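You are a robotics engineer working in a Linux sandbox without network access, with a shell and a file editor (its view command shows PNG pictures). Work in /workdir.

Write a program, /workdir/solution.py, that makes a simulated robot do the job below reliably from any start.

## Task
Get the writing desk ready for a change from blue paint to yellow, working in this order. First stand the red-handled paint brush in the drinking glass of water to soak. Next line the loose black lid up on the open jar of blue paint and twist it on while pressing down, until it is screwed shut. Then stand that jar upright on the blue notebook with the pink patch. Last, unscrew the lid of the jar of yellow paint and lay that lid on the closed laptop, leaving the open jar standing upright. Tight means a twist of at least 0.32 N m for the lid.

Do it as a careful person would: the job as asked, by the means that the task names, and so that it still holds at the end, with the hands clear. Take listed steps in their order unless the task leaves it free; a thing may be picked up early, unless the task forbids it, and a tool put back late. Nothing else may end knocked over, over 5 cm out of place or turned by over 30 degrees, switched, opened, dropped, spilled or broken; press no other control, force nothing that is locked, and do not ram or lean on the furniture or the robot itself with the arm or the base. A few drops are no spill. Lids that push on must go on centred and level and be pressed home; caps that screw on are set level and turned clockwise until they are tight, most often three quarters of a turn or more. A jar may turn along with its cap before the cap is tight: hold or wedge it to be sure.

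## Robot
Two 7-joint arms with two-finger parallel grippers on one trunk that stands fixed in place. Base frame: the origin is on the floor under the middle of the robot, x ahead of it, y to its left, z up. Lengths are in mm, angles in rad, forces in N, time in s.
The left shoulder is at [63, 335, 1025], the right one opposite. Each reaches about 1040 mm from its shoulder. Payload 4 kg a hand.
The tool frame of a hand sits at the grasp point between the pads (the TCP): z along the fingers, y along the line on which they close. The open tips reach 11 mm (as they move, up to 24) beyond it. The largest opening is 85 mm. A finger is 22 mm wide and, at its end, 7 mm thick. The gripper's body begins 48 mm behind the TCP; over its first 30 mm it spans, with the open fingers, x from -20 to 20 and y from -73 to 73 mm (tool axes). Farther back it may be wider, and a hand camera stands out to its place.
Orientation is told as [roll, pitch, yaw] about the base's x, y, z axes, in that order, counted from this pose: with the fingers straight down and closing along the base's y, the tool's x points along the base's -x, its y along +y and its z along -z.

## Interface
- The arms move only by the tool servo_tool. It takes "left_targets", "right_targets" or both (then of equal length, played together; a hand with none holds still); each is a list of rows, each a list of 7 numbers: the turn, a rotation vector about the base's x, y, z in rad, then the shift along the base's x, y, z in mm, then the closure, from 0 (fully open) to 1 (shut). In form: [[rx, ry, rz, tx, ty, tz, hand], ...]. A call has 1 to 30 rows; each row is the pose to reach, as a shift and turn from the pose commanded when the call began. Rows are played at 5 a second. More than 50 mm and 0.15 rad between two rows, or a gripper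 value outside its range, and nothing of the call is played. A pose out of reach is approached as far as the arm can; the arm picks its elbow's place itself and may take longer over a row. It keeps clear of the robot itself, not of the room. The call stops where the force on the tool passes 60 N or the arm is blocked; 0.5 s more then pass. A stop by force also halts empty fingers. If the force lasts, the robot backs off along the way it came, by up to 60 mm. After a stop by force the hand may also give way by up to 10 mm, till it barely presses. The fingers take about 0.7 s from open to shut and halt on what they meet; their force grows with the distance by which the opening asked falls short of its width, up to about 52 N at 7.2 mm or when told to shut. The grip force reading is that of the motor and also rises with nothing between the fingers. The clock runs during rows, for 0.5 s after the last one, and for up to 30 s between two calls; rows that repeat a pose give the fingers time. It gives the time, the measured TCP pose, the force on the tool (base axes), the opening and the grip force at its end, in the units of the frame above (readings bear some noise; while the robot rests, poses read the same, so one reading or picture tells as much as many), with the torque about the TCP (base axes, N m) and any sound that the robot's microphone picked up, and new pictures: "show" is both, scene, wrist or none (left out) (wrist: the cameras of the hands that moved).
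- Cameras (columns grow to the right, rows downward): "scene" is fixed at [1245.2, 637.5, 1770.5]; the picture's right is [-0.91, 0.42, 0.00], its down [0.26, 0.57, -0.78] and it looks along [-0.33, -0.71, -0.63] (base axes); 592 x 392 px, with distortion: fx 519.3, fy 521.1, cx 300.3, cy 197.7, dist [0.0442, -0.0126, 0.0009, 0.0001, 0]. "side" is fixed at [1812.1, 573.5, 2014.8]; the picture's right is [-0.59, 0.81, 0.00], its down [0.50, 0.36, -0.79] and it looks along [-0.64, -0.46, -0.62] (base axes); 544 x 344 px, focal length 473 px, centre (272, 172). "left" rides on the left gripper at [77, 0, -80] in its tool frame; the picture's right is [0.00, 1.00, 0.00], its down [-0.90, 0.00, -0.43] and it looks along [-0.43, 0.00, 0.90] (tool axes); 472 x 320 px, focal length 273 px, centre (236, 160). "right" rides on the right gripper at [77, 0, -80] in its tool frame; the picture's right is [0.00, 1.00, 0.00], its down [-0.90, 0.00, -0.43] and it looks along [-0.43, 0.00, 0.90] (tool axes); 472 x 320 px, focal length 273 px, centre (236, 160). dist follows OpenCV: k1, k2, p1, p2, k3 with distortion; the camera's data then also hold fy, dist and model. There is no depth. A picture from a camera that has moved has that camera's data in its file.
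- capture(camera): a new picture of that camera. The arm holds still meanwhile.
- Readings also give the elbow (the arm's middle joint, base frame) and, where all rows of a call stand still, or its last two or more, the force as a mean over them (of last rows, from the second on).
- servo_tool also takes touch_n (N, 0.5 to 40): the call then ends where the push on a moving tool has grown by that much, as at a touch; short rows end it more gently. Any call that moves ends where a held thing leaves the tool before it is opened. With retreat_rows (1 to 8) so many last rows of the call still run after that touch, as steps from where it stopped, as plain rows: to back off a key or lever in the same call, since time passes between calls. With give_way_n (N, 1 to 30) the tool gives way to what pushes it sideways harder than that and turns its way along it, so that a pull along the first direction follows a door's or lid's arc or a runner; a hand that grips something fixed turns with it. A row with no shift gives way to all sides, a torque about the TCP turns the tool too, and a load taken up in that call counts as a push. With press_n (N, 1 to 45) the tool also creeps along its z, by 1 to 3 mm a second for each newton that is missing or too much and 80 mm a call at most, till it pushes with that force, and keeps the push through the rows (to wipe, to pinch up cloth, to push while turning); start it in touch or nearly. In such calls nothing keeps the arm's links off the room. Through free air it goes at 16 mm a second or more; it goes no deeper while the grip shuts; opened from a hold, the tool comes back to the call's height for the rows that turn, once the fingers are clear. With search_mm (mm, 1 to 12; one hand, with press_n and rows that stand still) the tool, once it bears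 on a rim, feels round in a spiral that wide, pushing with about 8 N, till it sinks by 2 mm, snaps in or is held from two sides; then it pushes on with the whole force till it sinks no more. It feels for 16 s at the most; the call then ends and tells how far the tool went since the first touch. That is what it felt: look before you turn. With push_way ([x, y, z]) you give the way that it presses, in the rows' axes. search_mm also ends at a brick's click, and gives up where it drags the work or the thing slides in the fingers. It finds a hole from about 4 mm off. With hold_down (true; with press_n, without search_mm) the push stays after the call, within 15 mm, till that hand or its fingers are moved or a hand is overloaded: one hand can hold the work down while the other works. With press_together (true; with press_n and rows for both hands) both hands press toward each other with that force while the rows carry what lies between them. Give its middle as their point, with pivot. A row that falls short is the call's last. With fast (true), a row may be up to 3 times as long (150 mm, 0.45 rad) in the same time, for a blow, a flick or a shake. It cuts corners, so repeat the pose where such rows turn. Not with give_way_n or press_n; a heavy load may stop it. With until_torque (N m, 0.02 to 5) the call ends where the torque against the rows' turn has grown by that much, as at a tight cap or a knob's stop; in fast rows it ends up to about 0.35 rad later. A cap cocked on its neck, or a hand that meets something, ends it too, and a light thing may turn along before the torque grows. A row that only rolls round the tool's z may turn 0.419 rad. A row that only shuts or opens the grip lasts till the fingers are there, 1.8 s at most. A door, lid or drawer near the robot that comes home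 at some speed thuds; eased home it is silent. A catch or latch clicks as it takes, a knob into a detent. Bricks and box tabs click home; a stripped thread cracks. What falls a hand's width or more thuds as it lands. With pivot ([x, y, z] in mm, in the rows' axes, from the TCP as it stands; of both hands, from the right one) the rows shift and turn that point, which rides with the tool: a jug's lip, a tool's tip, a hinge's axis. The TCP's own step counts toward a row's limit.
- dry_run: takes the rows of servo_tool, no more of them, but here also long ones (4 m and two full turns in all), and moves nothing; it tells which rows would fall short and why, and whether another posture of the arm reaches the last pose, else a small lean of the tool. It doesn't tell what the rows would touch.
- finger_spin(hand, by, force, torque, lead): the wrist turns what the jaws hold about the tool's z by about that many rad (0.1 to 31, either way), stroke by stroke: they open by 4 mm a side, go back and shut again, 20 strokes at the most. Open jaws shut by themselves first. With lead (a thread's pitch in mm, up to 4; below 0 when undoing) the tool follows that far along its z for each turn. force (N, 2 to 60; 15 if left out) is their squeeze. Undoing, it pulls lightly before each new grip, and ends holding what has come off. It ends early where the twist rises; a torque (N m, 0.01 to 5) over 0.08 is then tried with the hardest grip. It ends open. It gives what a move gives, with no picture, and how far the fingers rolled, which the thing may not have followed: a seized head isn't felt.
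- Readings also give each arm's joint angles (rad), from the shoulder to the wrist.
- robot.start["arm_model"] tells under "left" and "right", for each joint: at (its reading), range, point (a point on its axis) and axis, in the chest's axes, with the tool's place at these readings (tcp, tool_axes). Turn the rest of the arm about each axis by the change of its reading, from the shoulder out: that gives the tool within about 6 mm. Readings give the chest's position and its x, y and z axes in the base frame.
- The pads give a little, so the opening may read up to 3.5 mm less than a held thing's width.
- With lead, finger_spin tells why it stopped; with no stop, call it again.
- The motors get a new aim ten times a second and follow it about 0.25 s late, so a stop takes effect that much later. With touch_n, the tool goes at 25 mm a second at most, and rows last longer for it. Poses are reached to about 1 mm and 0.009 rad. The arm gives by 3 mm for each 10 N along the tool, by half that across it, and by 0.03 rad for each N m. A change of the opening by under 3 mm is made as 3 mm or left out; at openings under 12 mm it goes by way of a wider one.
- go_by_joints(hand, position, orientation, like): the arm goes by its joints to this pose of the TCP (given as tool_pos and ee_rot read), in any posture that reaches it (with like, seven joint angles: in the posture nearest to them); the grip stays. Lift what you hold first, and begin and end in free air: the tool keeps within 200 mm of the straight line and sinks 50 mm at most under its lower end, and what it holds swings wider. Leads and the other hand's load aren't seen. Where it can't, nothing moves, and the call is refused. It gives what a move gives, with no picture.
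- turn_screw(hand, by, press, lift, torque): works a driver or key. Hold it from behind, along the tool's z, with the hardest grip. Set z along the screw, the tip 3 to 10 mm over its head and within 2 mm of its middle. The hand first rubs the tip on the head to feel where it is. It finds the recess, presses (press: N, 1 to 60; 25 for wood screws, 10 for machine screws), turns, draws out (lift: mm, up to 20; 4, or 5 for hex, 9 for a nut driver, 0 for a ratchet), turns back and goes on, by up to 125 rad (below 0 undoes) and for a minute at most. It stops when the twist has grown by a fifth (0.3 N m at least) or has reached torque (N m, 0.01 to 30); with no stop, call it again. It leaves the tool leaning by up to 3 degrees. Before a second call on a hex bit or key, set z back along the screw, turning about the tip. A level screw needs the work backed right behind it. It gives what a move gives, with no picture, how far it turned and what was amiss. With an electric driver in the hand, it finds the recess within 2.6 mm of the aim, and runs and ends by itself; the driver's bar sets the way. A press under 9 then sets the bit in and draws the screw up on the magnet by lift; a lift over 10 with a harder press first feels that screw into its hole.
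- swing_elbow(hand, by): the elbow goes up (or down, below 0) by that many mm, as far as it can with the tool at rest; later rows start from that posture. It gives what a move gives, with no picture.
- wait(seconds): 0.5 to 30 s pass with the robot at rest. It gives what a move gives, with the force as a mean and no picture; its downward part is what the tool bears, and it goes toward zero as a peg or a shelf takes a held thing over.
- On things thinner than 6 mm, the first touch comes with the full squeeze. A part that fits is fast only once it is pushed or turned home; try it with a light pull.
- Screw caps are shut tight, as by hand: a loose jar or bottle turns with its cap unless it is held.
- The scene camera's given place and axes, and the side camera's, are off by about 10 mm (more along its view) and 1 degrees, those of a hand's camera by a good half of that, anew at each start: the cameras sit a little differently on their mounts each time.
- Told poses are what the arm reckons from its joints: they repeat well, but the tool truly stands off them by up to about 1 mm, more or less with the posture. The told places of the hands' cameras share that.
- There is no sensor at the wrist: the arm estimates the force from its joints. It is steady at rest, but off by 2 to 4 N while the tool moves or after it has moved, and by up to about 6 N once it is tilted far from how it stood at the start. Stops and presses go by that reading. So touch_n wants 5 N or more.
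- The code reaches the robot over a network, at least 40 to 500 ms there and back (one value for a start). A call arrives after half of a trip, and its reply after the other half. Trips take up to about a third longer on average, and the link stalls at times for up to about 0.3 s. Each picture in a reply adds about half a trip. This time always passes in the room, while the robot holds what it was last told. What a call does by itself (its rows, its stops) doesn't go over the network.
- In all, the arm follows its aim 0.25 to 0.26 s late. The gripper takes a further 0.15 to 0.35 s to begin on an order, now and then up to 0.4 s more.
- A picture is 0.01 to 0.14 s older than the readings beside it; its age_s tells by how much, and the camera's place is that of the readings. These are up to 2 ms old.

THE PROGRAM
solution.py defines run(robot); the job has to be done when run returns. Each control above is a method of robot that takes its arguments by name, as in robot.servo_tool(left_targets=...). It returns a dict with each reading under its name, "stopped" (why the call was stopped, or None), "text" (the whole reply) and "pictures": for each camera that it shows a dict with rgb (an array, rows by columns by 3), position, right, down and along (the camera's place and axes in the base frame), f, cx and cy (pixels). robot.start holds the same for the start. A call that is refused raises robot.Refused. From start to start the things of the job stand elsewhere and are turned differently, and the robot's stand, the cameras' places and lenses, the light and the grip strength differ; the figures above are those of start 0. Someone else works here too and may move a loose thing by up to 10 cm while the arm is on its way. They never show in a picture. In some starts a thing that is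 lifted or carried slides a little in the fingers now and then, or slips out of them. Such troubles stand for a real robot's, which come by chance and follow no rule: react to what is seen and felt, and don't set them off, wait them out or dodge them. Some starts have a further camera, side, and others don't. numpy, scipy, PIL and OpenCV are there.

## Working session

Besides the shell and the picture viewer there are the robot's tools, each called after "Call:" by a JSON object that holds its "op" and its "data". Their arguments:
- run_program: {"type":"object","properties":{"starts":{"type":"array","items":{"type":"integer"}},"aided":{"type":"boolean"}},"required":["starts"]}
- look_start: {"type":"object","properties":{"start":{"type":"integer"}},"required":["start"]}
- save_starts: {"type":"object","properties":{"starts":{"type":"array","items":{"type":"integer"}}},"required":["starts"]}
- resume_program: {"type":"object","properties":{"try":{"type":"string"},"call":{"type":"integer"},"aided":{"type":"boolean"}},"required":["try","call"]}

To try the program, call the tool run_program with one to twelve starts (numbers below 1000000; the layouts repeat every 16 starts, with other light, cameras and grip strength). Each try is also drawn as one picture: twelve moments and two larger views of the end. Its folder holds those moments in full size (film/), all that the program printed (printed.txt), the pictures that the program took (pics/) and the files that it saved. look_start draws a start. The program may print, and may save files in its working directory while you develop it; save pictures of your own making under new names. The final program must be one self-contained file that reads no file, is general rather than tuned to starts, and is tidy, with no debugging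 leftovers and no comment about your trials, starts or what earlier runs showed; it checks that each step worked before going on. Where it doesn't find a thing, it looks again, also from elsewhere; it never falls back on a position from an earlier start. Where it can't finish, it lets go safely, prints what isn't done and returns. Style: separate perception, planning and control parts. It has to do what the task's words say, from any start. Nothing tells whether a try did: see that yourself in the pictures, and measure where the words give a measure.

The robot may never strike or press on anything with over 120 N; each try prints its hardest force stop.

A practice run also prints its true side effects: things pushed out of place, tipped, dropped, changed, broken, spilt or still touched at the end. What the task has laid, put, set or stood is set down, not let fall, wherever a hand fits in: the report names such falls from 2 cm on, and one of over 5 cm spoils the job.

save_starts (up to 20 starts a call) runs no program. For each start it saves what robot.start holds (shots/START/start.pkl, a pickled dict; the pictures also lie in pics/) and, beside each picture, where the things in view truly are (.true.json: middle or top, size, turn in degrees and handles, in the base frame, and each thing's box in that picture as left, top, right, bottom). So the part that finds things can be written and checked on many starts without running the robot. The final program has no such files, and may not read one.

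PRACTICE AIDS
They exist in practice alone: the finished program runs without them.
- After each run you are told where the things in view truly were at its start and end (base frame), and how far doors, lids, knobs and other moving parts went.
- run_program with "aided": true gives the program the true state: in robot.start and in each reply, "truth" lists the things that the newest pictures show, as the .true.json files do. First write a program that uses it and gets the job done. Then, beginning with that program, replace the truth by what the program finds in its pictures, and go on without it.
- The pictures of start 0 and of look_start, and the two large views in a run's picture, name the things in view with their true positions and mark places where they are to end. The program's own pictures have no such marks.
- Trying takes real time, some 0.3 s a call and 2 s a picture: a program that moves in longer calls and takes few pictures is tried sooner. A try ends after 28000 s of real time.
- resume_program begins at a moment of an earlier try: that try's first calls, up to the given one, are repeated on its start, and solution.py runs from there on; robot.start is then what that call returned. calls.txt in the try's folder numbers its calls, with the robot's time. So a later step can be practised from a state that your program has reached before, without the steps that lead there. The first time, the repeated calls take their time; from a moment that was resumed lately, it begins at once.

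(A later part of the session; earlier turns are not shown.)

```bash
cd /workdir/dev/src; cat p3*
```

```text
# ======================================================================================
# Planning: clearance, grips, routes and the place where a jar is worked on
# ======================================================================================

SHOULDERS = {"left": np.array([63.0, 335.0, 1025.0]), "right": np.array([63.0, -335.0, 1025.0])}
UPPER_ARM, FOREARM, WRIST_TO_TOOL = 420.8, 314.4, 309.3
ARM_SPAN = 270.0, 726.0  # from shoulder to wrist
STEEPEST = 73.5 * DEG  # a steeper upper arm would bring the elbow near the plant that hangs over it
HEADINGS = np.arange(-130, 111, 5) * DEG  # those that the right wrist turns to
AMPLE = 20.0  # more clearance than this makes no difference
STANDOFF = 90.0  # a hand takes its last look from so far behind a grip
JAR_OPENING, LID_OPENING, BRUSH_OPENING, REGRIP_OPENING = 78.0, 66.0, 36.0, 61.0
BRUSH_GRIP, BRUSH_LEAN = 55.0, 15 * DEG  # where it is held, from its middle; how it leans into the glass
BRUSH_HOVER = 140.0  # from so high up it is let down into the glass
SAG = 21.0  # a load may slide so far down in the fingers before that is felt
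CRUISING = {MAT_Z: 773.0, NOTEBOOK_Z: 796.0, LAPTOP_Z: 802.0}  # at these heights a load comes onto each top
CELL, HEIGHTS = 14.0, [*CRUISING.values(), 862.0, 918.0]  # the lattice on which things are carried

BULK = {"lid": (LID_RADIUS, LID_HEIGHT), "glass": (GLASS_RADIUS + 2, GLASS_HEIGHT + 2),  # radius and height
        "blue_jar": (JAR_RADIUS, CAPPED_HEIGHT), "yellow_jar": (JAR_RADIUS, CAPPED_HEIGHT)}

# Low and high corners (along, deep, height) in the desk's frame, with room to spare
DESK_TOP = [(0, 0, 600), (1400, 440, MAT_Z)]
FURNITURE = [[(-5, 235, 700), (255, 440, 810)],  # tray
             [(-10, 260, 700), (120, 440, 1400)],  # lamp's arm
             [(0, 215, 1095), (240, 440, 1400)],  # lamp's head
             [(-400, 412, 700), (1400, 600, 1800)],  # wall, with what hangs on it
             [(-400, 352, 1095), (1400, 600, 1800)],  # shelves
             [(-600, -120, 600), (-120, 600, 1070)],  # window sill and plants
             [(950, 0, 700), (1400, 440, 920)],  # far end of the desk
             [(370, -590, 400), (870, -395, 950)]]  # chair's back


def reachable(side, poses):
    wrist = poses.backed(WRIST_TO_TOOL).p - SHOULDERS[side]
    span = length(wrist)
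    bend = np.arccos(np.clip((UPPER_ARM ** 2 + span ** 2 - FOREARM ** 2) / (2 * UPPER_ARM * span), -1, 1))
    return (span > ARM_SPAN[0]) & (span < ARM_SPAN[1]) & (np.arcsin(wrist[..., 2] / span) + bend < STEEPEST)


def rings(middles, radius):
    return (middles[:, None] + radius * level(np.arange(12) * 30 * DEG)).reshape(-1, 3)


@lru_cache(maxsize=None)
def hand_points(opening):
    """Points on the outside of hand and wrist, in the tool's frame."""
    points = [rings(-np.arange(95, 200, 26)[:, None] * UP, 40), rings(-np.arange(230, 370, 33)[:, None] * UP, 50)]
    for low, high in hand_boxes(opening):
        steps = (np.linspace(a, b, 2 + int((b - a) / 24)) for a, b in zip(low, high))
        points.append(np.stack(np.meshgrid(*steps), -1).reshape(-1, 3))
    return np.concatenate(points)


def outline_of(name, foot):
    """Points on the outside of a round thing."""
    radius, height = BULK[name]
    return rings(foot + np.linspace(0, height, 2 + int(height / 30))[:, None] * UP, radius)


def clouds_in(frame, poses, points):
    """Points that ride with the tool, in a frame's coordinates: by pose, axis and point."""
    maps = np.concatenate([frame.R.T @ poses.R, frame.to_own(poses.p)[..., None]], -1).reshape(-1, 4)
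    return (np.float32(maps) @ np.float32(np.c_[points, np.ones(len(points))]).T).reshape(-1, 3, len(points))


def gaps_from(clouds, boxes, rounded):
    """How near each cloud of points comes to some boxes, or to the upright cylinders that fill them."""
    gaps = np.full(len(clouds), 2 * AMPLE)
    spans = (clouds.min(2), clouds.max(2)), (clouds.min(0).T, clouds.max(0).T)
    for low, high in np.float32(boxes):
        near, which = (np.all((most > low - 2 * AMPLE) & (least < high + 2 * AMPLE), -1) for least, most in spans)
        offsets, half = abs(clouds[near].compress(which, 2) - (low + high)[:, None] / 2), (high - low)[:, None] / 2
        if rounded:
            offsets, half = np.stack([np.sqrt(np.square(offsets[:, :2]).sum(1)), offsets[:, 2]], 1), half[1:]
        beyond = offsets - half
        distances = np.sqrt(np.square(beyond.clip(0)).sum(1)) + np.minimum(beyond.max(1), 0)
        gaps[near] = np.minimum(gaps[near], distances.min(1, initial=np.inf))
    return gaps


class Obstacles:
    """What a hand and its load keep clear of. Tops that things rest on may be come close to."""

    MARGIN, TOP_MARGIN = 5.0, 1.5

    def __init__(self, world, without=(), hand=None):
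        self.desk, self.margin = world.desk, self.MARGIN + world.doubt
        desk = Frame(at_height(world.desk.corner, 0), np.stack([world.desk.along, level(world.desk.inward), UP], -1))
        self.tops, self.blocks, posts = [(desk, [DESK_TOP], False)], [(desk, FURNITURE, False)], []
        for slab in (world.notebook, world.laptop):
            if slab is not None:
                half = np.array(slab.size) / 2 + self.MARGIN
                frame = Frame(slab.top, Rotation.from_rotvec(slab.heading * UP).as_matrix())
                self.tops.append((frame, [[(*-half, -30), (*half, 0)]], False))
        for name, (radius, height) in BULK.items():
            foot = getattr(world, name)
            if name not in without and foot is not None:
                posts.append((foot - (radius, radius, 0), foot + (radius, radius, height)))
        if "brush" not in without and world.brush is not None:
            start, size = (140, 16) if world.brush.standing else (0, 8)
            posts += [(point - size, point + size) for point in world.brush.at(np.arange(start, BRUSH_LENGTH + 1, 20))]
        self.blocks.append((Frame(np.zeros(3), np.eye(3)), posts, True))
        if hand is not None:
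            pose, opening = hand
            self.blocks.append((pose, np.r_[hand_boxes(opening), WRIST_BOXES], False))

    def clearance(self, poses, points):
        """The room left round points of the tool's frame at each pose; below 0 is too near."""
        room, above = (np.min([gaps_from(clouds_in(frame, poses, points), *shapes) for frame, *shapes in solids], 0) - margin
                       for solids, margin in ((self.blocks, self.margin), (self.tops, self.TOP_MARGIN)))
        return np.where(above < 0, np.minimum(above, room), np.minimum(room, AMPLE)).reshape(poses.heading.shape)

    def room(self, side, poses, points):
        """As clearance, with poses out of the arm's reach counted as blocked."""
        room, within = np.full(poses.heading.shape, -np.inf), reachable(side, poses)
        if within.any():
            room[within] = self.clearance(poses[within], points)
        return room

    def approach_room(self, side, grips, opening, standoff=STANDOFF):
        """The least room of an open hand on its way in to each grip."""
        return np.min([self.room(side, grips.backed(back), hand_points(opening))
                       for back in np.linspace(0, standoff, 4)], 0)


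def jar_grip(foot, heading, tilt):
    return Pose(foot + 37 * UP, heading, tilt)


def pinch(foot, heading, tilt, width, rise):
    """The upright through a point runs between the pads near their lowest edge, which is so much above it."""
    pose, across = Pose(foot, heading, tilt), 11 * np.minimum(1, np.asarray(tilt) / (45 * DEG))[..., None]
    rise = rise + (11 - across) * np.sin(pose.tilt)[..., None]
    return pose.shifted(across * pose.R[..., 0] + rise * UP).backed(tip_reach(width))


def lid_grip(foot, heading, tilt):
    return pinch(foot, heading, tilt, 2 * LID_RADIUS, 2.5)


def brush_grip(foot, heading, place=BRUSH_GRIP, turn=0.0, tilt=0.0):
    """A grip so far from the middle of a lying brush. Unless turned, the camera faces the handle's end."""
    return pinch(foot + np.asarray(place)[..., None] * level(heading), wrapped(heading + turn), tilt, 2 * BRUSH_RADIUS, 1.2)


def holding_grip(foot, heading):
    """The left hand lies nearly level round a jar, with its camera hanging beyond the desk's edge."""
    return Pose(foot + 27 * UP - 8 * level(heading), heading + np.pi, -85 * DEG)


def neck_grip(foot, heading, tilt):
    return lid_grip(lid_on(foot), heading, tilt)


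def glass_grip(foot, heading, tilt):
    return Pose(foot + 52 * UP, heading, tilt)


@dataclass(frozen=True)
class Handle:
    """A way for the right hand to take a round thing."""
    grip: callable
    opening: float  # on the way in
    width: float
    tilts: tuple  # the least and the most, in degrees


LID_HANDLE = Handle(lid_grip, LID_OPENING, 50.0, (0, 60))
UPRIGHT_LID_HANDLE = replace(LID_HANDLE, tilts=(0, 0))
JAR_HANDLES = Handle(jar_grip, JAR_OPENING, 58.0, (0, 60)), Handle(neck_grip, LID_OPENING, 47.0, (0, 44))
HANDLES = {"lid": [LID_HANDLE], "blue_jar": JAR_HANDLES, "yellow_jar": JAR_HANDLES,
           "glass": [Handle(glass_grip, FULL_OPENING, 72.0, (72, 80))]}


def lid_on(jar):
    """The foot of a lid that is screwed onto this jar."""
    return jar + (CAPPED_HEIGHT - LID_HEIGHT) * UP


def looking_pose(target, heading, tilt, distance):
    """The pose from which a hand's camera has the target in the middle of its picture."""
    pose = Pose(target, heading, tilt)
    return pose.shifted(-pose.R @ (np.array([77.0, 0, -80]) + distance * np.array([-0.43, 0, 0.903])))


def parking_pose(desk):
    """The left hand waits in front of the desk, and its camera overlooks it."""
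    return Pose(desk.point(590, -170, 1030), desk.inward + 158 * DEG, -55 * DEG)


def travel_stops(start, goal, desk):
    """Knots by way of which a hand may travel: the two ends, places beside them, and a scatter between."""
    shifts = np.array([rise * UP + along * desk.along + deep * level(desk.inward) for rise in (0, 45, 120)
                       for along, deep in ((0, 0), (-70, 0), (70, 0), (0, -70), (0, 35), (0, -160))])
    beside = [end.shifted(shifts[1:]).knot for end in (start, goal)]
    random = np.random.default_rng(0)
    shares = random.uniform(-0.3, 1.3, (150, 3)).clip(0, 1)[:, [0, 0, 0, 1, 2]]
    scatter = start.knot + shares * (goal.knot - start.knot) + random.uniform(-130, 130, (150, 5)) * (1, 1, 1, 0, 0)
    return np.vstack([start.knot, goal.knot, *beside, scatter])


def leg_costs(knots, desk, load):
    """Rates the legs between all knots by their lengths. A load is best kept low and well over the desk."""
    runs = knots[None] - knots[:, None]
    lengths = 30 + length(runs * (1, 1, 1, 150, 150))
    if load is None:
        return lengths
    clouds = pose_at(knots[:, None] + np.array([0.15, 0.5, 0.85])[:, None, None, None] * runs).to_base(load[::6])
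    inside = np.minimum(*desk.coordinates(clouds)).min(-1)
    risks = (clouds[..., 2].mean(-1) - MAT_Z).clip(0) * (0.01 + 0.15 * ramp(inside, 90, -40))
    return lengths * (1 + risks.mean(0))


def cheapest_way(costs, free):
    """The cheapest chain of free legs from node 0 to node 1, or None. Legs are checked only as needed."""
    costs, free = costs.copy(), lru_cache(maxsize=None)(free)
    for _ in range(600):
        previous, way = dijkstra(costs, indices=0, return_predecessors=True)[1], [1]
        while previous[way[0]] >= 0:
            way.insert(0, previous[way[0]])
        blocked = [leg for leg in zip(way, way[1:]) if not free(*sorted(leg))]
        if not blocked:
            return way if way[0] == 0 else None
        for a, b in blocked:
            costs[a, b] = costs[b, a] = 0
    return None


def plan_travel(side, start, goal, obstacles, points, load=None):
    """Waypoints of a short way, roomier away from its ends. Hand and load are points in the tool's frame."""
    def room_at(poses):
        parts = [(poses, points)] if load is None else [(poses, np.r_[points, load]), (poses.shifted(-SAG * UP), load)]
        return np.stack([obstacles.clearance(*part) for part in parts], -1)

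    def fit(poses):
        needed = np.min([np.minimum(room + growth * length(poses.p - end)[:, None], most) for end, room in ends], 0)
        within = reachable(side, poses) | (length(poses.p - start.p) < 25)
        return within & np.all(room_at(poses) >= needed - 0.5, -1)

    ends, stops = [(end.p, room_at(end)) for end in (start, goal)], travel_stops(start, goal, obstacles.desk)
    for growth, most in ((0.1, AMPLE), (0.05, 8.0), (0.0, 0.0))[load is not None:]:
        knots = np.r_[stops[:2], stops[2:][fit(pose_at(stops[2:]))][:80]]
        way = cheapest_way(leg_costs(knots, obstacles.desk, load),
                           lambda a, b: fit(sampled(pose_at(knots[[a, b]]), 12, 0.08)).all())
        if way:
            return pose_at(knots[way[1:]])
    raise Trouble(f"there is no free way for the {side} hand")


def free_grips(handle, foot, obstacles):
    """A few free grips, from upright to slanting, that are roomy and easy on the wrist."""
    grips = []
    for least in range(handle.tilts[0], handle.tilts[1] + 1, 12):
        poses = handle.grip(foot, *np.meshgrid(HEADINGS, np.arange(least, min(least + 8, handle.tilts[1]) + 1, 4) * DEG))
        room = obstacles.approach_room("right", poses, handle.opening)
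        merit = np.where(room >= 0, room - 0.04 * abs(poses.heading / DEG + 10) - 0.1 * poses.tilt / DEG, -np.inf)
        if room.max() >= 0:
            grips.append(poses[peak(merit)])
    return grips


@dataclass
class Carry:
    """How a round thing is taken, and the waypoints of the hand."""
    name: str
    handle: Handle
    grip: Pose
    route: list = None


def plan_carry(world, name, cost_of, obstacles, grip=None):
    """A low way for a round thing to a good place, so that it would not fall far if it slipped.

    cost_of(feet) rates the places, inf where one will not do. The grip is chosen unless the thing
    is held already. Gives a Carry, or None.
    """
    foot = getattr(world, name)
    cells = [steps_through(here, *span, CELL) for here, span in zip(world.desk.coordinates(foot), ((35, 900), (34, 400)))]
    feet = world.desk.point(*np.meshgrid(*cells, indexing="ij"))
    feet[..., 2] = world.surface(feet)
    costs = cost_of(feet)
    if not np.isfinite(costs).any():
        return None
    choices = [Carry(name, handle, pose) for handle in HANDLES[name]
               for pose in ([grip] if grip else free_grips(handle, foot, obstacles))]
    for height, choice in itertools.product(np.unique(np.maximum(HEIGHTS, foot[2] + 8)), choices):
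        carry = search_lattice(choice, foot, obstacles, feet, costs, height)
        if carry:
            return carry
    return None


def steps_through(here, low, high, step):
    """Evenly spaced values from about low to about high, one of which is the given one."""
    return here + step * np.arange(min(0, int((low - here) / step)), max(0, int((high - here) / step)) + 1)


def search_lattice(carry, foot, obstacles, feet, costs, height):
    """The cheapest way at this height over a lattice of headings and places, or None."""
    grip, handle = carry.grip, carry.handle

    def points(height):
        sagged = foot - np.clip(height - MAT_Z - 3, 0, SAG) * UP
        return np.r_[hand_points(handle.width), grip.to_own(np.r_[outline_of(carry.name, foot), outline_of(carry.name, sagged)[:12]])]

    turns = steps_through(0.0, *(HEADINGS[[0, -1]] - grip.heading) * (carry.name != "glass"), 15 * DEG)
    landed = grip.turned(turns[:, None, None], foot).shifted(feet - foot)
    goals = np.broadcast_to(np.isfinite(costs), landed.heading.shape).copy()
    goals[goals] = obstacles.room("right", landed[goals].shifted(3 * UP), points(MAT_Z)) >= 0
    goals[goals] = obstacles.approach_room("right", landed[goals], handle.opening) >= 1
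    if not goals.any():
        return None
    poses = landed.shifted((height - feet[..., 2:]) * UP)
    room = np.array([obstacles.room("right", poses[turn], points(height)) for turn in range(len(turns))])
    origin = (np.argmin(abs(turns)), *peak(-apart(feet, foot)))
    room[origin] = max(room[origin], 0)
    distances, previous = shortest_ways(room, origin, (2 * CELL, CELL, CELL))
    totals = np.where(goals, distances + costs, np.inf)
    if not np.isfinite(totals.min()):
        return None
    nodes = [np.argmin(totals)]
    while previous[nodes[0]] >= 0:
        nodes.insert(0, previous[nodes[0]])
    route, low = poses[np.unravel_index(nodes, room.shape)], min(height, CRUISING[feet[peak(-totals)[1:]][2]])
    lowered = route.shifted((low - height) * UP)
    descent = max(np.flatnonzero(obstacles.room("right", lowered[:-1], points(low)) < 4), default=-1) + 1
    return replace(carry, route=[*route[:descent + 1], *lowered[descent:]])


def shortest_ways(room, origin, spacing):
    """Distances from the origin through the free nodes of a lattice; narrow places count more."""
    index, toll = np.arange(room.size).reshape(room.shape), 1 + 4 * ramp(room.ravel(), AMPLE, 0)
    starts, ends, weights = [], [], []
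    for move in ((1, 0, 0), (0, 1, 0), (0, 0, 1), (0, 1, 1), (0, 1, -1)):
        a, b = (index[tuple(slice(max(0, -way * d), size - max(0, way * d)) for d, size in zip(move, room.shape))].ravel()
                for way in (1, -1))
        free = (room.flat[a] >= 0) & (room.flat[b] >= 0)
        starts.append(a[free])
        ends.append(b[free])
        weights.append(length(np.multiply(move, spacing)) * (toll[a] + toll[b])[free] / 2)
    graph = sparse.csr_matrix((np.concatenate(weights), (np.concatenate(starts), np.concatenate(ends))), (room.size,) * 2)
    distances, previous = dijkstra(graph, False, index[tuple(origin)], return_predecessors=True)
    return distances.reshape(room.shape), previous


def slab_costs(slab, feet):
    """Rates places on a slab: well inside its outline, and the nearer to its middle the better."""
    return np.where(slab.inset(feet) >= 42, 12 * np.maximum(0, 80 - slab.inset(feet)), np.inf)


def parking_costs(world, feet):
    """Rates places on the notebook for a lid that is in the way; the hand needs room at the brush."""
    clear = apart(feet[..., None, :], brush_points(world.brush)).min(-1) > 75
    return np.where(clear & (world.notebook.inset(feet) > 32), -2 * world.notebook.inset(feet), np.inf)


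@dataclass
class Station:
    """How a jar is worked on where it stands: the left hand's grip, the right hand's tilt and sweep."""
    hold: Pose
    tilt: float
    sweep: tuple  # the lowest and the highest heading

    @property
    def span(self):
        return self.sweep[1] - self.sweep[0]


def plan_station(world, name, tilts):
    """The station with the first of the tilts that leaves a useful sweep; None if there is none."""
    jar = getattr(world, name)
    holds = holding_grip(jar, world.desk.inward + np.array([0, -12, 12, -24, 24]) * DEG)
    room = Obstacles(world, [name]).approach_room("left", holds, JAR_OPENING)
    if room.max() < 0:
        return None
    hold = holds[np.argmax(np.minimum(room, 6))]
    holder = hold, 2 * JAR_RADIUS
    if name not in world.capped and not free_grips(UPRIGHT_LID_HANDLE, world.lid, Obstacles(world, ["lid"], holder)):
        return None
    obstacles = Obstacles(world, [name], holder)
    for tilt in tilts:
        runs, count = ndimage.label(obstacles.approach_room("right", neck_grip(jar, HEADINGS, tilt), LID_OPENING) >= 1)
        if count:
            run = HEADINGS[runs == 1 + np.argmax(np.bincount(runs)[1:])]
            run = np.sort(run[np.argsort(abs(run + 10 * DEG))[:25]])
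            if run[-1] - run[0] > 38 * DEG:
                return Station(hold, tilt, (run[0], run[-1]))
    return None


def station_costs(world, name, tilts, feet):
    """Rates places near the front edge by the sweep that the right hand would have there."""
    along, deep = world.desk.coordinates(feet)
    costs = np.full(along.shape, np.inf)
    for cell in zip(*np.nonzero((deep > 58) & (deep < 88) & (along > 250) & (along < 650))):
        foreseen = replace(world, **{name: feet[cell]})
        if plan_station(foreseen, name, tilts):
            sure = plan_station(replace(foreseen, doubt=3.0), name, tilts)
            costs[cell] = 2 * (120 - sure.span / DEG) if sure else 400
    return costs


def glass_costs(world, name, feet):
    """Rates places close to the glass's own by the room that they leave for the hand at a jar."""
    jar = getattr(world, name)
    hand = jar + 50 * unit(at_height(SHOULDERS["right"] - jar, 0))
    return np.where((apart(feet, world.glass) < 43) & (feet[..., 2] == MAT_Z), -20 * apart(feet, hand), np.inf)


def tilt_for_laptop(world):
    """The least tilt of a grip on the lid with which the right hand reaches onto the laptop."""
    feet = world.desk.grid((300, 900), (34, 400), 8, LAPTOP_Z)
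    feet = feet[world.laptop.inset(feet) > 52]
    headings = heading_of(feet - SHOULDERS["right"])
    tilts = np.arange(0, 61, 6) * DEG
    return min((tilt for tilt in tilts if reachable("right", lid_grip(feet, headings, tilt)).any()), default=tilts[-1])


def regrip_costs(world, feet):
    """Rates places on the mat where the lid can be taken anew, with a grip that reaches the laptop."""
    grips = lid_grip(feet, heading_of(feet - SHOULDERS["right"]), tilt_for_laptop(world))
    room = Obstacles(world, ["lid"]).approach_room("right", grips, LID_OPENING)
    along, deep = world.desk.coordinates(feet)
    free = (room >= 8) & (along > 270) & (deep > 70) & (world.laptop.inset(feet) < -55)
    return np.where(free, -0.5 * world.laptop.inset(feet), np.inf)


def brush_points(brush):
    return brush.at(np.linspace(0, BRUSH_LENGTH, 25))


def brush_room(obstacles, grips):
    """The room of the open hand on its way in to each grip; none where the wrist does not turn so far."""
    turnable = (grips.heading >= HEADINGS[0]) & (grips.heading <= HEADINGS[-1])
    return np.where(turnable, obstacles.approach_room("right", grips, BRUSH_OPENING), -np.inf)


def gripped_brush(brush, place, turn):
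    """A lying brush once the closing fingers have swung it into line."""
    heading = brush.heading + wrapped(2 * turn) / 2
    return brush_at(brush.foot + place * (level(brush.heading) - level(heading)), heading)


def plan_brush_fetch(world, obstacles):
    """For a brush that lies awkwardly: a grip (place, turn, tilt), and the pose that lays it on the notebook."""
    brush, notebook = world.brush, world.notebook
    places, turns, tilts = np.meshgrid(np.arange(-60, 61, 20), np.add.outer([0, 180], np.arange(-45, 46, 15)) * DEG,
                                       np.arange(0, 56, 5) * DEG)
    room = brush_room(obstacles, brush_grip(brush.foot, brush.heading, places, turns, tilts))
    merit = np.where(room >= 0, room - 0.1 * abs(places) - 0.2 * (abs(wrapped(2 * turns)) + tilts) / DEG, -np.inf)
    feet = notebook.top + square_grid(60, 20).reshape(-1, 1, 3)
    feet, headings = feet[notebook.inset(feet[:, 0]) > 40], HEADINGS[3:-3:2]
    handy = brush_room(obstacles, brush_grip(feet, headings)) - 5
    for choice in np.argsort(-merit, None)[:min(np.sum(room >= 0), 60)]:
        place, turn, tilt = places.flat[choice], turns.flat[choice], tilts.flat[choice]
        grip = brush_grip(brush.foot, brush.heading, place, turn, tilt)
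        points = grip.to_own(brush_points(gripped_brush(brush, place, turn)))
        landings = brush_grip(feet, headings, place, turn - wrapped(2 * turn) / 2, tilt)
        free = np.min([handy, brush_room(obstacles, landings), obstacles.clearance(landings, points)], 0)
        if free.max() >= 0 and obstacles.clearance(grip.shifted(15 * UP), points) >= 0:
            ease = np.minimum(free, 12) + 0.05 * notebook.inset(feet) - 0.04 * abs(landings.heading / DEG + 20)
            return (place, turn, tilt), landings[peak(np.where(free >= 0, ease, -np.inf))]
    raise Trouble("the brush lies out of reach")


def soaking_pose(glass, heading, held):
    """The hand's pose with the tip of the brush (given in the tool's frame) just over the glass's floor."""
    tip = glass + (GLASS_FLOOR + 3) * UP - 5 * level(heading)
    pose = Pose(tip, heading, np.pi / 2 - BRUSH_LEAN - np.arctan2(-held.axis[2], held.axis[0]))
    return pose.shifted(-pose.R @ held.tip)


def plan_lean(world, held, obstacles):
    """The heading toward which the brush is to lean in the glass: away from the work to come."""
    headings = np.arange(-70, 61, 5) * DEG
    poses = soaking_pose(world.glass, headings, held)
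    points = np.r_[hand_points(BRUSH_OPENING), brush_points(held)]
    room = np.min([obstacles.room("right", poses.shifted(rise * UP), points) for rise in (0, BRUSH_HOVER / 2, BRUSH_HOVER)]
                  + [obstacles.approach_room("right", poses, BRUSH_OPENING)], 0)
    ends = world.glass + 90 * level(headings)
    away = sum(np.minimum(apart(ends, jar), 200) for jar in (world.blue_jar, world.yellow_jar))
    merit = np.where(room >= 0, 5 * room + away + 0.5 * np.minimum(world.desk.coordinates(ends)[1], 280), -np.inf)
    if not np.isfinite(merit.max()):
        raise Trouble("there is no room for the hand at the glass")
    return headings[np.argmax(merit - 0.2 * abs(headings / DEG + 10))]
```

```bash
cd /workdir/dev; cat trace.py x5.py tr.sh build.sh; ./tr.sh 031_start3026 95 135 | grep -v survey/
```

```text
# ---- dev trace
import time as _time, sys as _sys
_call=Rig.call; _n=[0]; _t0=_time.time()
def T(*a):
    with open('trace.txt','a') as f: print(*a,file=f)
def _f(x,d=1): return '['+' '.join(f'{v:.{d}f}' for v in np.ravel(x))+']'
_last=set()
def _truth(rig,reply):
    _seen.append(reply.get('truth') or [])
    for t in reply.get('truth') or []:
        k=(t['name'],str(t.get('centre')),t.get('yaw'),t.get('tilt'))
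        if t['name'] in('lid','paint jar','paint brush','drinking glass','notebook','laptop') and k not in _last: _last.add(k); T('      truth',*k)
def _traced(self,control,**a):
    fr=_sys._getframe(1); names=[]
    while fr and fr.f_code.co_name!='run': names.append(fr.f_code.co_name); fr=fr.f_back
    try: r=_call(self,control,**a)
    except Trouble as e: T('REFUSED',control,e); raise
    _n[0]+=1; side=a.get('hand') or a.get('camera') or('left' if 'left_targets' in a else 'right')
    who='/'.join(n for n in names[::-1] if n not in('play','follow','do','attempt'))
    if control=='capture': T(_n[0],who,side); _truth(self,r); return r
    if control=='dry_run': T(_n[0],who,r['text'][:200]); return r
    arm=getattr(self,side); P=arm.pose; o=self.left if arm is self.right else self.right
    opts={k:v for k,v in a.items() if not k.endswith('targets') and k not in('like','position','orientation','hand')}
    T(_n[0],f"{r.get('clock')}",who,side[0].upper(),len(a.get(side+'_targets',[])),opts or '',_f(P.p),f'h{P.heading/DEG:.1f} t{P.tilt/DEG:.1f} w{arm.opening:.1f}'+(f' g{float(arm.read("gripper_force")):.0f}' if 'grasp' in names else ''),'F',_f(arm.read('ft_force'),0),'Tz',_f(arm.read('ft_torque')[2],2),'oTz',_f(o.read('ft_torque')[2],2),'q',_f(arm.read('joint angles'),1),(r['stopped'] or '')[:90],*[l for l in r['text'].split('\n') if 'sound' in l or 'heard' in l or 'search' in l])
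    return r
Rig.call=_traced
def _wrap(name,fmt):
    f=globals()[name]
    def g(*a,**k):
        t=_time.process_time(); r=f(*a,**k); t=_time.process_time()-t
        if name!='plan_travel' or t>1: T('   >',name,fmt(r,*a),f'{t:.1f}s')
        return r
    globals()[name]=g
_o=lambda x:None if x is None else _f(x)
def _w(w,*a): return f"{set(w.capped)} "+' '.join(f'{n} {_o(getattr(w,n))}' for n in('glass','blue_jar','yellow_jar','lid'))+f" brush {w.brush and _f(w.brush.at(120))+_f(w.brush.axis,2)} nb {w.notebook and _f(w.notebook.top)} lap {w.laptop and _f(w.laptop.top)}"
_wrap('find_things',_w); _wrap('find_again',lambda r,v,w,n,rad:f'{n} {_o(r)}'); _wrap('calibrate',lambda r,*v:_f(r.mount)); _wrap('plan_brush_fetch',lambda r,*a:f'{r[0][0]} turn{r[0][1]/DEG:.0f} t{r[0][2]/DEG:.0f} to {_f(r[1].p)} h{r[1].heading/DEG:.0f}')
_wrap('find_held_brush',lambda r,v,h,held:f'{r and _f(r.tip)+_f(r.axis,2)} expected {_f(held.tip)}'); _wrap('find_brush_again',lambda r,*a:r and _f(r.at(120))+_f(r.axis,2))
_wrap('plan_carry',lambda c,w,n,*a:c and f'{n} {c.handle.grip.__name__} h{c.grip.heading/DEG:.0f} t{c.grip.tilt/DEG:.0f} lift{c.route[0].p[2]-c.grip.p[2]:.0f} to {_f(c.route[-1].p)}')
_wrap('glass_change',lambda r,*a:f'{r:.3f}'); _wrap('plan_travel',lambda r,*a:' '.join(_f(p.p,0) for p in r))
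_print=print
def print(*a,**k):
    _print(*a,**k)
    if 'file' not in k: T('PRINT',*a)
import pickle as _pk
_ft=find_things; _k=[0]; _seen=[]
def _plain(x):
    import dataclasses
    return {f.name:_plain(getattr(x,f.name)) for f in dataclasses.fields(x)} if dataclasses.is_dataclass(x) else x
def find_things(views,before):
    w=_ft(views,before); _k[0]+=1
    _pk.dump(dict(views=[({**v.picture,'rgb':cv2.imencode('.png',v.picture['rgb'])[1]},[np.float32(b) for b in v.blockers]) for v in views],cal=_plain(views[0].calibration),before=_plain(before),after=_plain(w),truth=[t for x in _seen[-len(views):] for t in x]),open(f'survey{_k[0]:02d}.pkl','wb'))
    return w


def run(robot):
    rig = Rig(robot)
    R = rig.right
    R.closure = 1.0
    def show():
        w = rig.call("wait", seconds=1)
        r = rig.call("capture", camera="right")
        print(round(R.pose.heading / DEG, 1), R.read("ft_torque")[2], [(t["name"], t["yaw"]) for t in r.get("truth", []) if t["name"] in ("lid", "paint jar") and apart(np.array(t["centre"]), R.pose.p) < 20])
    show()
    for k in range(12):
        R.play([[0, 0, -0.025, 0, 0, 0, 1.0]])
        show()
#!/bin/bash
# tr.sh RUN FROM TO : compact trace without truth lines
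grep -v "^      truth" /workdir/runs/$1/trace.txt | sed -n "${2:-1},${3:-999}p" | sed -e 's/work\///; s/soak_brush/SB/; s/close_blue_jar/CB/; s/open_yellow_jar/OY/; s/shelve_blue_jar/SH/; s/find_station\/fetched\///; s/stopped in row/@/; s/ (right hand)//; s/ (left hand)//; s/the force on the tool changed by as much as was asked.*/TOUCH/; s/the torque grew by the amount asked.*/TORQUE/' | if [ -z "$Q" ]; then sed -e 's/ q \[[^]]*\]//'; else cat; fi | cut -c1-${W:-230}
#!/bin/bash
# build.sh [extra files...] -> solution.py ; with no args: final build
cd /workdir/dev; cat src/p*.py "$@" > /workdir/solution.py; python3 -m py_compile /workdir/solution.py && wc -l /workdir/solution.py
   > find_things {'yellow_jar'} glass [766.8 -484.5 761.0] blue_jar [718.1 -292.1 761.0] yellow_jar [785.1 -234.8 761.0] lid [615.8 -387.9 761.0] brush [778.0 -513.0 877.3][0.19 -0.40 0.89] nb [540.5 -540.0 772.0] lap [1038.7 -143
90 172.7 CB/hold_jar/open_to L 2  [653.7 10.3 1029.7] h113.8 t-55.0 w78.4 F [-2 2 0] Tz [0.05] oTz [-0.21] 
91 176.8 CB/hold_jar/travel/move L 15  [636.1 -238.7 795.4] h147.0 t-84.9 w78.4 F [-0 0 -0] Tz [0.08] oTz [-0.27] 
92 178.4 CB/hold_jar/open_to R 2  [839.2 -226.1 1080.8] h14.8 t51.8 w66.5 F [1 1 -2] Tz [-0.29] oTz [0.09] 
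93 181.5 CB/hold_jar/travel/move R 9  [718.8 -291.4 930.7] h-9.5 t0.2 w66.5 F [0 -1 -1] Tz [-0.21] oTz [0.02] 
94 CB/hold_jar/look_again/look right
   > find_again blue_jar [718.4 -291.4 761.0] 0.0s
95 184.0 CB/hold_jar/move L 9  [711.7 -286.8 788.1] h147.0 t-84.9 w78.4 F [0 1 -1] Tz [-0.03] oTz [-0.20] 
96 186.0 CB/hold_jar/grasp/open_to L 2  [711.5 -286.7 788.0] h146.9 t-84.9 w58.0 g48 F [0 1 -1] Tz [-0.06] oTz [-0.20] 
97 CB/hold_jar/look_again/look right
   > find_again blue_jar [719.2 -292.1 761.0] 0.0s
98 187.1 CB/take/open_to R 2  [718.9 -291.1 931.0] h-9.5 t0.3 w66.5 F [0 -1 -1] Tz [-0.20] oTz [-0.06] 
99 189.3 CB/take/travel/move R 8  [615.4 -387.6 874.3] h39.9 t0.1 w66.5 F [1 0 0] Tz [0.02] oTz [-0.15] 
100 CB/take/look_again/look right
   > find_again lid [616.4 -387.4 761.0] 0.0s
101 193.8 CB/take/approach/move R 19 {'touch_n': 12} [616.1 -387.6 783.7] h39.7 t-0.3 w66.5 F [0 0 -0] Tz [-0.13] oTz [-0.15] 
102 195.8 CB/take/grasp/open_to R 2  [616.2 -387.7 784.2] h39.7 t-0.3 w50.8 g48 F [0 0 0] Tz [-0.13] oTz [-0.13] 
103 196.6 CB/take/move R 1  [616.1 -387.7 796.1] h40.1 t0.0 w50.8 F [0 -0 0] Tz [0.03] oTz [-0.01] 
104 201.8 CB/travel/move R 23  [719.5 -292.0 872.8] h50.0 t0.0 w50.8 F [0 0 -0] Tz [-0.12] oTz [0.14] 
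105 203.3 CB/seat_lid/move R 1  [719.2 -292.5 861.3] h50.0 t0.0 w50.8 F [1 0 -1] Tz [-0.10] oTz [-0.22] 
106 205.7 CB/seat_lid/touch_down/creep R 9 {'touch_n': 6} [718.4 -291.6 844.8] h50.0 t-0.1 w50.8 F [1 1 -3] Tz [-0.02] oTz [-0.54] 
107 206.4 CB/seat_lid/touch_down/creep R 1  [718.9 -291.7 845.0] h50.0 t-0.1 w50.8 F [0 -0 -3] Tz [-0.01] oTz [-0.09] 
108 207.2 CB/seat_lid/touch_down/creep R 1  [719.0 -291.8 844.8] h50.0 t-0.1 w50.8 F [-3 0 -3] Tz [0.06] oTz [-0.40] 
109 208.2 CB/seat_lid/touch_down/creep R 2  [718.8 -291.9 845.1] h50.0 t-0.1 w50.8 F [0 0 -3] Tz [-0.14] oTz [-0.13] 
110 217.3 CB/screw_on/twist R 27 {'press_n': 10, 'push_way': [-0.0, -0.0, -1.0], 'until_torque': 0.45} [721.2 -289.9 842.4] h-69.6 t0.0 w50.8 F [-5 3 13] Tz [-0.04] oTz [0.00] 
111 219.5 CB/screw_on/regrip_lid/open_to R 2  [719.9 -289.9 843.1] h-69.7 t0.0 w61.6 F [1 0 -0] Tz [-0.18] oTz [-0.36] 
112 221.0 CB/screw_on/regrip_lid R 1  [720.3 -291.8 837.4] h-70.2 t-0.1 w61.6 F [-0 -1 0] Tz [0.00] oTz [-0.04] 
113 225.2 CB/screw_on/regrip_lid/move R 18  [718.7 -293.1 842.9] h50.4 t0.2 w61.6 F [1 -0 0] Tz [-0.16] oTz [-0.03] 
114 227.0 CB/screw_on/regrip_lid/grasp/open_to R 2  [718.4 -292.3 843.0] h50.4 t0.1 w49.9 g48 F [-1 -0 0] Tz [-0.20] oTz [0.03] 
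115 236.9 CB/screw_on/twist R 27 {'press_n': 10, 'push_way': [-0.0, -0.0, -1.0], 'until_torque': 0.45} [719.9 -288.8 841.3] h-70.0 t0.0 w49.9 F [-3 2 10] Tz [-0.19] oTz [-0.33] 
116 239.2 CB/screw_on/regrip_lid/open_to R 2  [719.3 -289.4 841.5] h-69.9 t0.0 w60.7 F [0 0 -0] Tz [-0.06] oTz [0.01] 
117 239.9 CB/screw_on/regrip_lid R 1  [720.2 -291.5 839.4] h-69.9 t0.1 w60.7 F [1 0 -0] Tz [0.06] oTz [-0.13] 
118 244.1 CB/screw_on/regrip_lid/move R 18  [718.6 -291.4 842.0] h49.7 t-0.2 w60.7 F [1 -1 1] Tz [-0.12] oTz [-0.07] 
119 246.3 CB/screw_on/regrip_lid/grasp/open_to R 2  [718.6 -291.5 843.0] h49.7 t-0.1 w50.4 g48 F [-0 -0 1] Tz [-0.08] oTz [-0.07] 
120 248.7 CB/screw_on/twist R 27 {'press_n': 10, 'push_way': [-0.0, -0.0, -1.0], 'until_torque': 0.45} [718.7 -291.8 842.8] h29.7 t-0.3 w50.4 F [-1 1 1] Tz [-0.36] oTz [-0.02] @ 6: TORQUE
121 249.9 CB/screw_on/regrip_lid/open_to R 2  [718.5 -291.9 841.9] h30.2 t-0.3 w61.6 F [0 1 0] Tz [-0.08] oTz [0.07] 
```

```bash
cd /workdir/dev; ./tr.sh 031_start3026 135 146; cat ../runs/039*/printed.txt; for r in ../runs/03[123]_start*; do echo $r; grep -h "screw_on/twist" $r/trace.txt | grep -i "torque grew" | sed -e 's/ q \[[^]]*\]//' -e 's/.*until_torque/ut/' -e 's/the torque grew by the amount asked//' | cut -c1-160; done
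```

```text
121 249.9 CB/screw_on/regrip_lid/open_to R 2  [718.5 -291.9 841.9] h30.2 t-0.3 w61.6 F [0 1 0] Tz [-0.08] oTz [0.07] 
122 250.6 CB/screw_on/regrip_lid R 1  [718.9 -292.1 847.4] h30.2 t-0.3 w61.6 F [1 1 -0] Tz [-0.15] oTz [0.08] 
123 252.4 CB/screw_on/regrip_lid/move R 6  [719.3 -292.2 841.8] h49.8 t0.1 w61.6 F [-0 1 -1] Tz [-0.20] oTz [0.08] 
124 254.4 CB/screw_on/regrip_lid/grasp/open_to R 2  [719.2 -291.7 842.3] h49.7 t0.1 w50.8 g48 F [1 0 -1] Tz [-0.32] oTz [-0.20] 
125 255.9 CB/screw_on/twist R 24 {'press_n': 10, 'push_way': [-0.0, -0.0, -1.0], 'until_torque': 0.7} [719.6 -291.7 842.3] h46.5 t0.0 w50.8 F [0 -1 2] Tz [-0.22] oTz [-0.03] @ 4: TORQUE
126 257.3 CB/release/open_to R 2  [719.6 -291.6 842.2] h46.5 t0.0 w66.5 F [0 -1 1] Tz [-0.12] oTz [-0.17] 
127 259.4 CB/release/move R 8  [720.1 -291.0 931.6] h46.5 t0.0 w66.5 F [1 0 -2] Tz [-0.16] oTz [-0.19] 
128 261.0 CB/free_jar/open_to L 2  [712.5 -287.1 786.8] h145.4 t-85.0 w78.4 F [0 0 -3] Tz [0.03] oTz [-0.16] 
129 263.1 CB/free_jar/move L 8  [638.6 -236.6 794.9] h145.4 t-84.9 w78.4 F [0 2 -4] Tz [-0.37] oTz [-0.16] 
130 264.5 look_round/survey/open_to R 2  [720.1 -291.3 931.4] h46.5 t0.0 w85.1 F [1 0 -1] Tz [-0.16] oTz [-0.35] 
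131 267.7 look_round/survey/stand_back/travel/move R 12  [519.4 -355.1 1030.6] h-29.9 t0.0 w85.1 F [1 0 -0] Tz [0.03] oTz [-0.46] 
132 271.5 look_round/survey/stand_back/travel/move L 12  [662.5 8.7 1030.1] h113.2 t-54.9 w78.4 F [1 2 1] Tz [-0.16] oTz [-0.04] 
46.5 -0.16 [('paint jar', -49.0), ('lid', -120.0)]
45.7 0.15 [('paint jar', -49.0), ('lid', -121.0)]
44.9 0.41 [('paint jar', -50.0), ('lid', -122.0)]
43.4 0.5 [('paint jar', -50.0), ('lid', -123.0)]
41.9 0.37 [('paint jar', -50.0), ('lid', -125.0)]
40.6 0.48 [('paint jar', -50.0), ('lid', -126.0)]
39.1 0.41 [('paint jar', -50.0), ('lid', -128.0)]
37.5 0.37 [('paint jar', -50.0), ('lid', -129.0)]
36.7 0.82 [('paint jar', -50.0), ('lid', -130.0)]
35.9 1.11 [('paint jar', -51.0), ('lid', -131.0)]
35.0 1.4 [('paint jar', -52.0), ('lid', -132.0)]
34.0 1.63 [('paint jar', -53.0), ('lid', -133.0)]
32.7 1.79 [('paint jar', -53.0), ('lid', -133.0)]
../runs/031_start3008
ut': 0.45} [669.8 -327.5 842.4] h-55.3 t-0.1 w50.4 F [0 -1 2] Tz [-0.21] oTz [-0.21] stopped in row 15 (right hand): ; the commanded pose is
ut': 0.7} [670.2 -325.1 842.9] h-3.9 t-0.0 w50.8 F [-0 -1 2] Tz [0.14] oTz [-0.73] stopped in row 9 (right hand): ; the commanded pose is 
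../runs/031_start3026
ut': 0.45} [718.7 -291.8 842.8] h29.7 t-0.3 w50.4 F [-1 1 1] Tz [-0.36] oTz [-0.02] stopped in row 6 (right hand): ; the commanded pose is 
ut': 0.7} [719.6 -291.7 842.3] h46.5 t0.0 w50.8 F [0 -1 2] Tz [-0.22] oTz [-0.03] stopped in row 4 (right hand): ; the commanded pose is 
../runs/031_start3044
ut': 0.45} [707.2 -277.7 843.0] h27.2 t-0.2 w50.3 F [0 1 1] Tz [-0.27] oTz [0.21] stopped in row 6 (right hand): ; the commanded pose is 
ut': 0.7} [707.8 -277.5 843.3] h42.0 t-0.2 w50.3 F [1 -1 2] Tz [0.27] oTz [-0.02] stopped in row 8 (right hand): ; the commanded pose is 
../runs/031_start3061
ut': 0.45} [610.0 -268.2 843.2] h32.7 t-0.1 w50.6 F [0 -0 2] Tz [-0.59] oTz [0.52] stopped in row 6 (right hand): ; the commanded pose is 
ut': 0.7} [610.2 -267.9 842.6] h39.7 t-0.1 w50.6 F [1 -0 2] Tz [0.06] oTz [-0.02] stopped in row 9 (right hand): ; the commanded pose is 
../runs/032_start3073
ut': 0.45} [684.2 -337.2 842.6] h18.3 t-0.3 w50.4 F [-3 -0 2] Tz [-0.41] oTz [0.48] stopped in row 8 (right hand): ; the commanded pose is 
ut': 0.7} [683.6 -337.0 843.0] h36.3 t-0.4 w50.4 F [-3 -1 1] Tz [-0.06] oTz [0.02] stopped in row 11 (right hand): ; the commanded pose is
../runs/032_start3110
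ut': 0.45} [700.9 -322.7 842.9] h38.8 t0.1 w50.7 F [2 0 1] Tz [-0.22] oTz [-0.19] stopped in row 4 (right hand): ; the commanded pose is 
ut': 0.7} [701.1 -323.1 842.8] h26.8 t0.0 w50.3 F [-0 -1 2] Tz [0.28] oTz [-0.83] stopped in row 18 (right hand): ; the commanded pose is
../runs/032_start3161
ut': 0.45} [653.3 -367.5 842.5] h68.5 t-0.2 w50.7 F [1 -1 -1] Tz [-0.32] oTz [0.30] stopped in row 5 (right hand): ; the commanded pose is 
ut': 0.7} [653.0 -368.1 843.3] h69.9 t-0.1 w50.3 F [3 -1 0] Tz [0.05] oTz [-0.01] stopped in row 13 (right hand): ; the commanded pose is
../runs/032_start3178
ut': 0.45} [692.3 -317.1 842.8] h29.7 t-0.3 w50.4 F [2 1 -1] Tz [-0.19] oTz [0.75] stopped in row 6 (right hand): ; the commanded pose is 
ut': 0.7} [692.0 -317.8 843.3] h38.9 t-0.2 w50.4 F [1 0 -0] Tz [0.06] oTz [0.47] stopped in row 10 (right hand): ; the commanded pose is
../runs/032_start3195
ut': 0.45} [652.7 -334.5 842.7] h-27.6 t0.5 w50.3 F [3 0 1] Tz [-0.32] oTz [0.43] stopped in row 12 (right hand): ; the commanded pose is
ut': 0.7} [652.2 -335.4 843.3] h9.6 t0.3 w49.9 F [1 2 1] Tz [-0.03] oTz [0.16] stopped in row 9 (right hand): ; the commanded pose is 
../runs/032_start3229
ut': 0.45} [743.1 -267.8 842.9] h26.8 t-0.3 w50.8 F [-0 0 2] Tz [-0.28] oTz [0.83] stopped in row 6 (right hand): ; the commanded pose is 
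ut': 0.7} [743.9 -268.6 842.8] h41.8 t-0.1 w50.8 F [0 1 1] Tz [0.17] oTz [0.37] stopped in row 9 (right hand): ; the commanded pose is 
../runs/033_start3091
ut': 0.45} [677.5 -248.2 842.8] h35.9 t-0.1 w50.7 F [0 0 3] Tz [-0.20] oTz [0.15] stopped in row 4 (right hand): ; the commanded pose is 
ut': 0.7} [677.0 -249.9 843.4] h33.0 t0.0 w50.1 F [0 -0 1] Tz [0.09] oTz [-0.13] stopped in row 15 (right hand): ; the commanded pose is
../runs/033_start3127
../runs/033_start3144
ut': 0.45} [696.3 -314.0 842.5] h19.7 t-0.1 w50.9 F [-0 1 0] Tz [0.11] oTz [0.18] stopped in row 8 (right hand): ; the commanded pose is 
ut': 0.7} [695.7 -314.2 843.1] h48.8 t-0.1 w50.4 F [0 0 -0] Tz [0.30] oTz [-0.14] stopped in row 3 (right hand): ; the commanded pose is 
../runs/033_start3212
ut': 0.45} [717.7 -298.7 841.5] h-24.4 t-0.2 w50.7 F [-2 2 -0] Tz [0.08] oTz [0.30] stopped in row 18 (right hand): ; the commanded pose is
ut': 0.45} [715.2 -299.9 841.8] h9.6 t-0.4 w50.4 F [-1 2 0] Tz [-0.38] oTz [0.38] stopped in row 11 (right hand): ; the commanded pose is
ut': 0.7} [716.8 -300.9 843.1] h47.7 t-0.1 w50.7 F [-2 1 -1] Tz [-0.07] oTz [0.34] stopped in row 4 (right hand): ; the commanded pose is 
../runs/033_start3246
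ut': 0.45} [657.2 -291.6 842.8] h28.0 t-0.5 w50.7 F [2 -1 0] Tz [-0.15] oTz [0.33] stopped in row 6 (right hand): ; the commanded pose is 
ut': 0.7} [657.6 -291.6 843.1] h39.6 t0.1 w50.7 F [2 -2 2] Tz [0.01] oTz [-0.08] stopped in row 10 (right hand): ; the commanded pose is
../runs/033_start3263
ut': 0.45} [722.0 -289.0 842.3] h33.7 t-0.2 w50.4 F [-2 -1 0] Tz [-0.07] oTz [0.38] stopped in row 5 (right hand): ; the commanded pose is 
ut': 0.7} [721.8 -289.4 842.8] h33.5 t0.0 w50.4 F [-2 -2 1] Tz [0.00] oTz [0.21] stopped in row 14 (right hand): ; the commanded pose is
```

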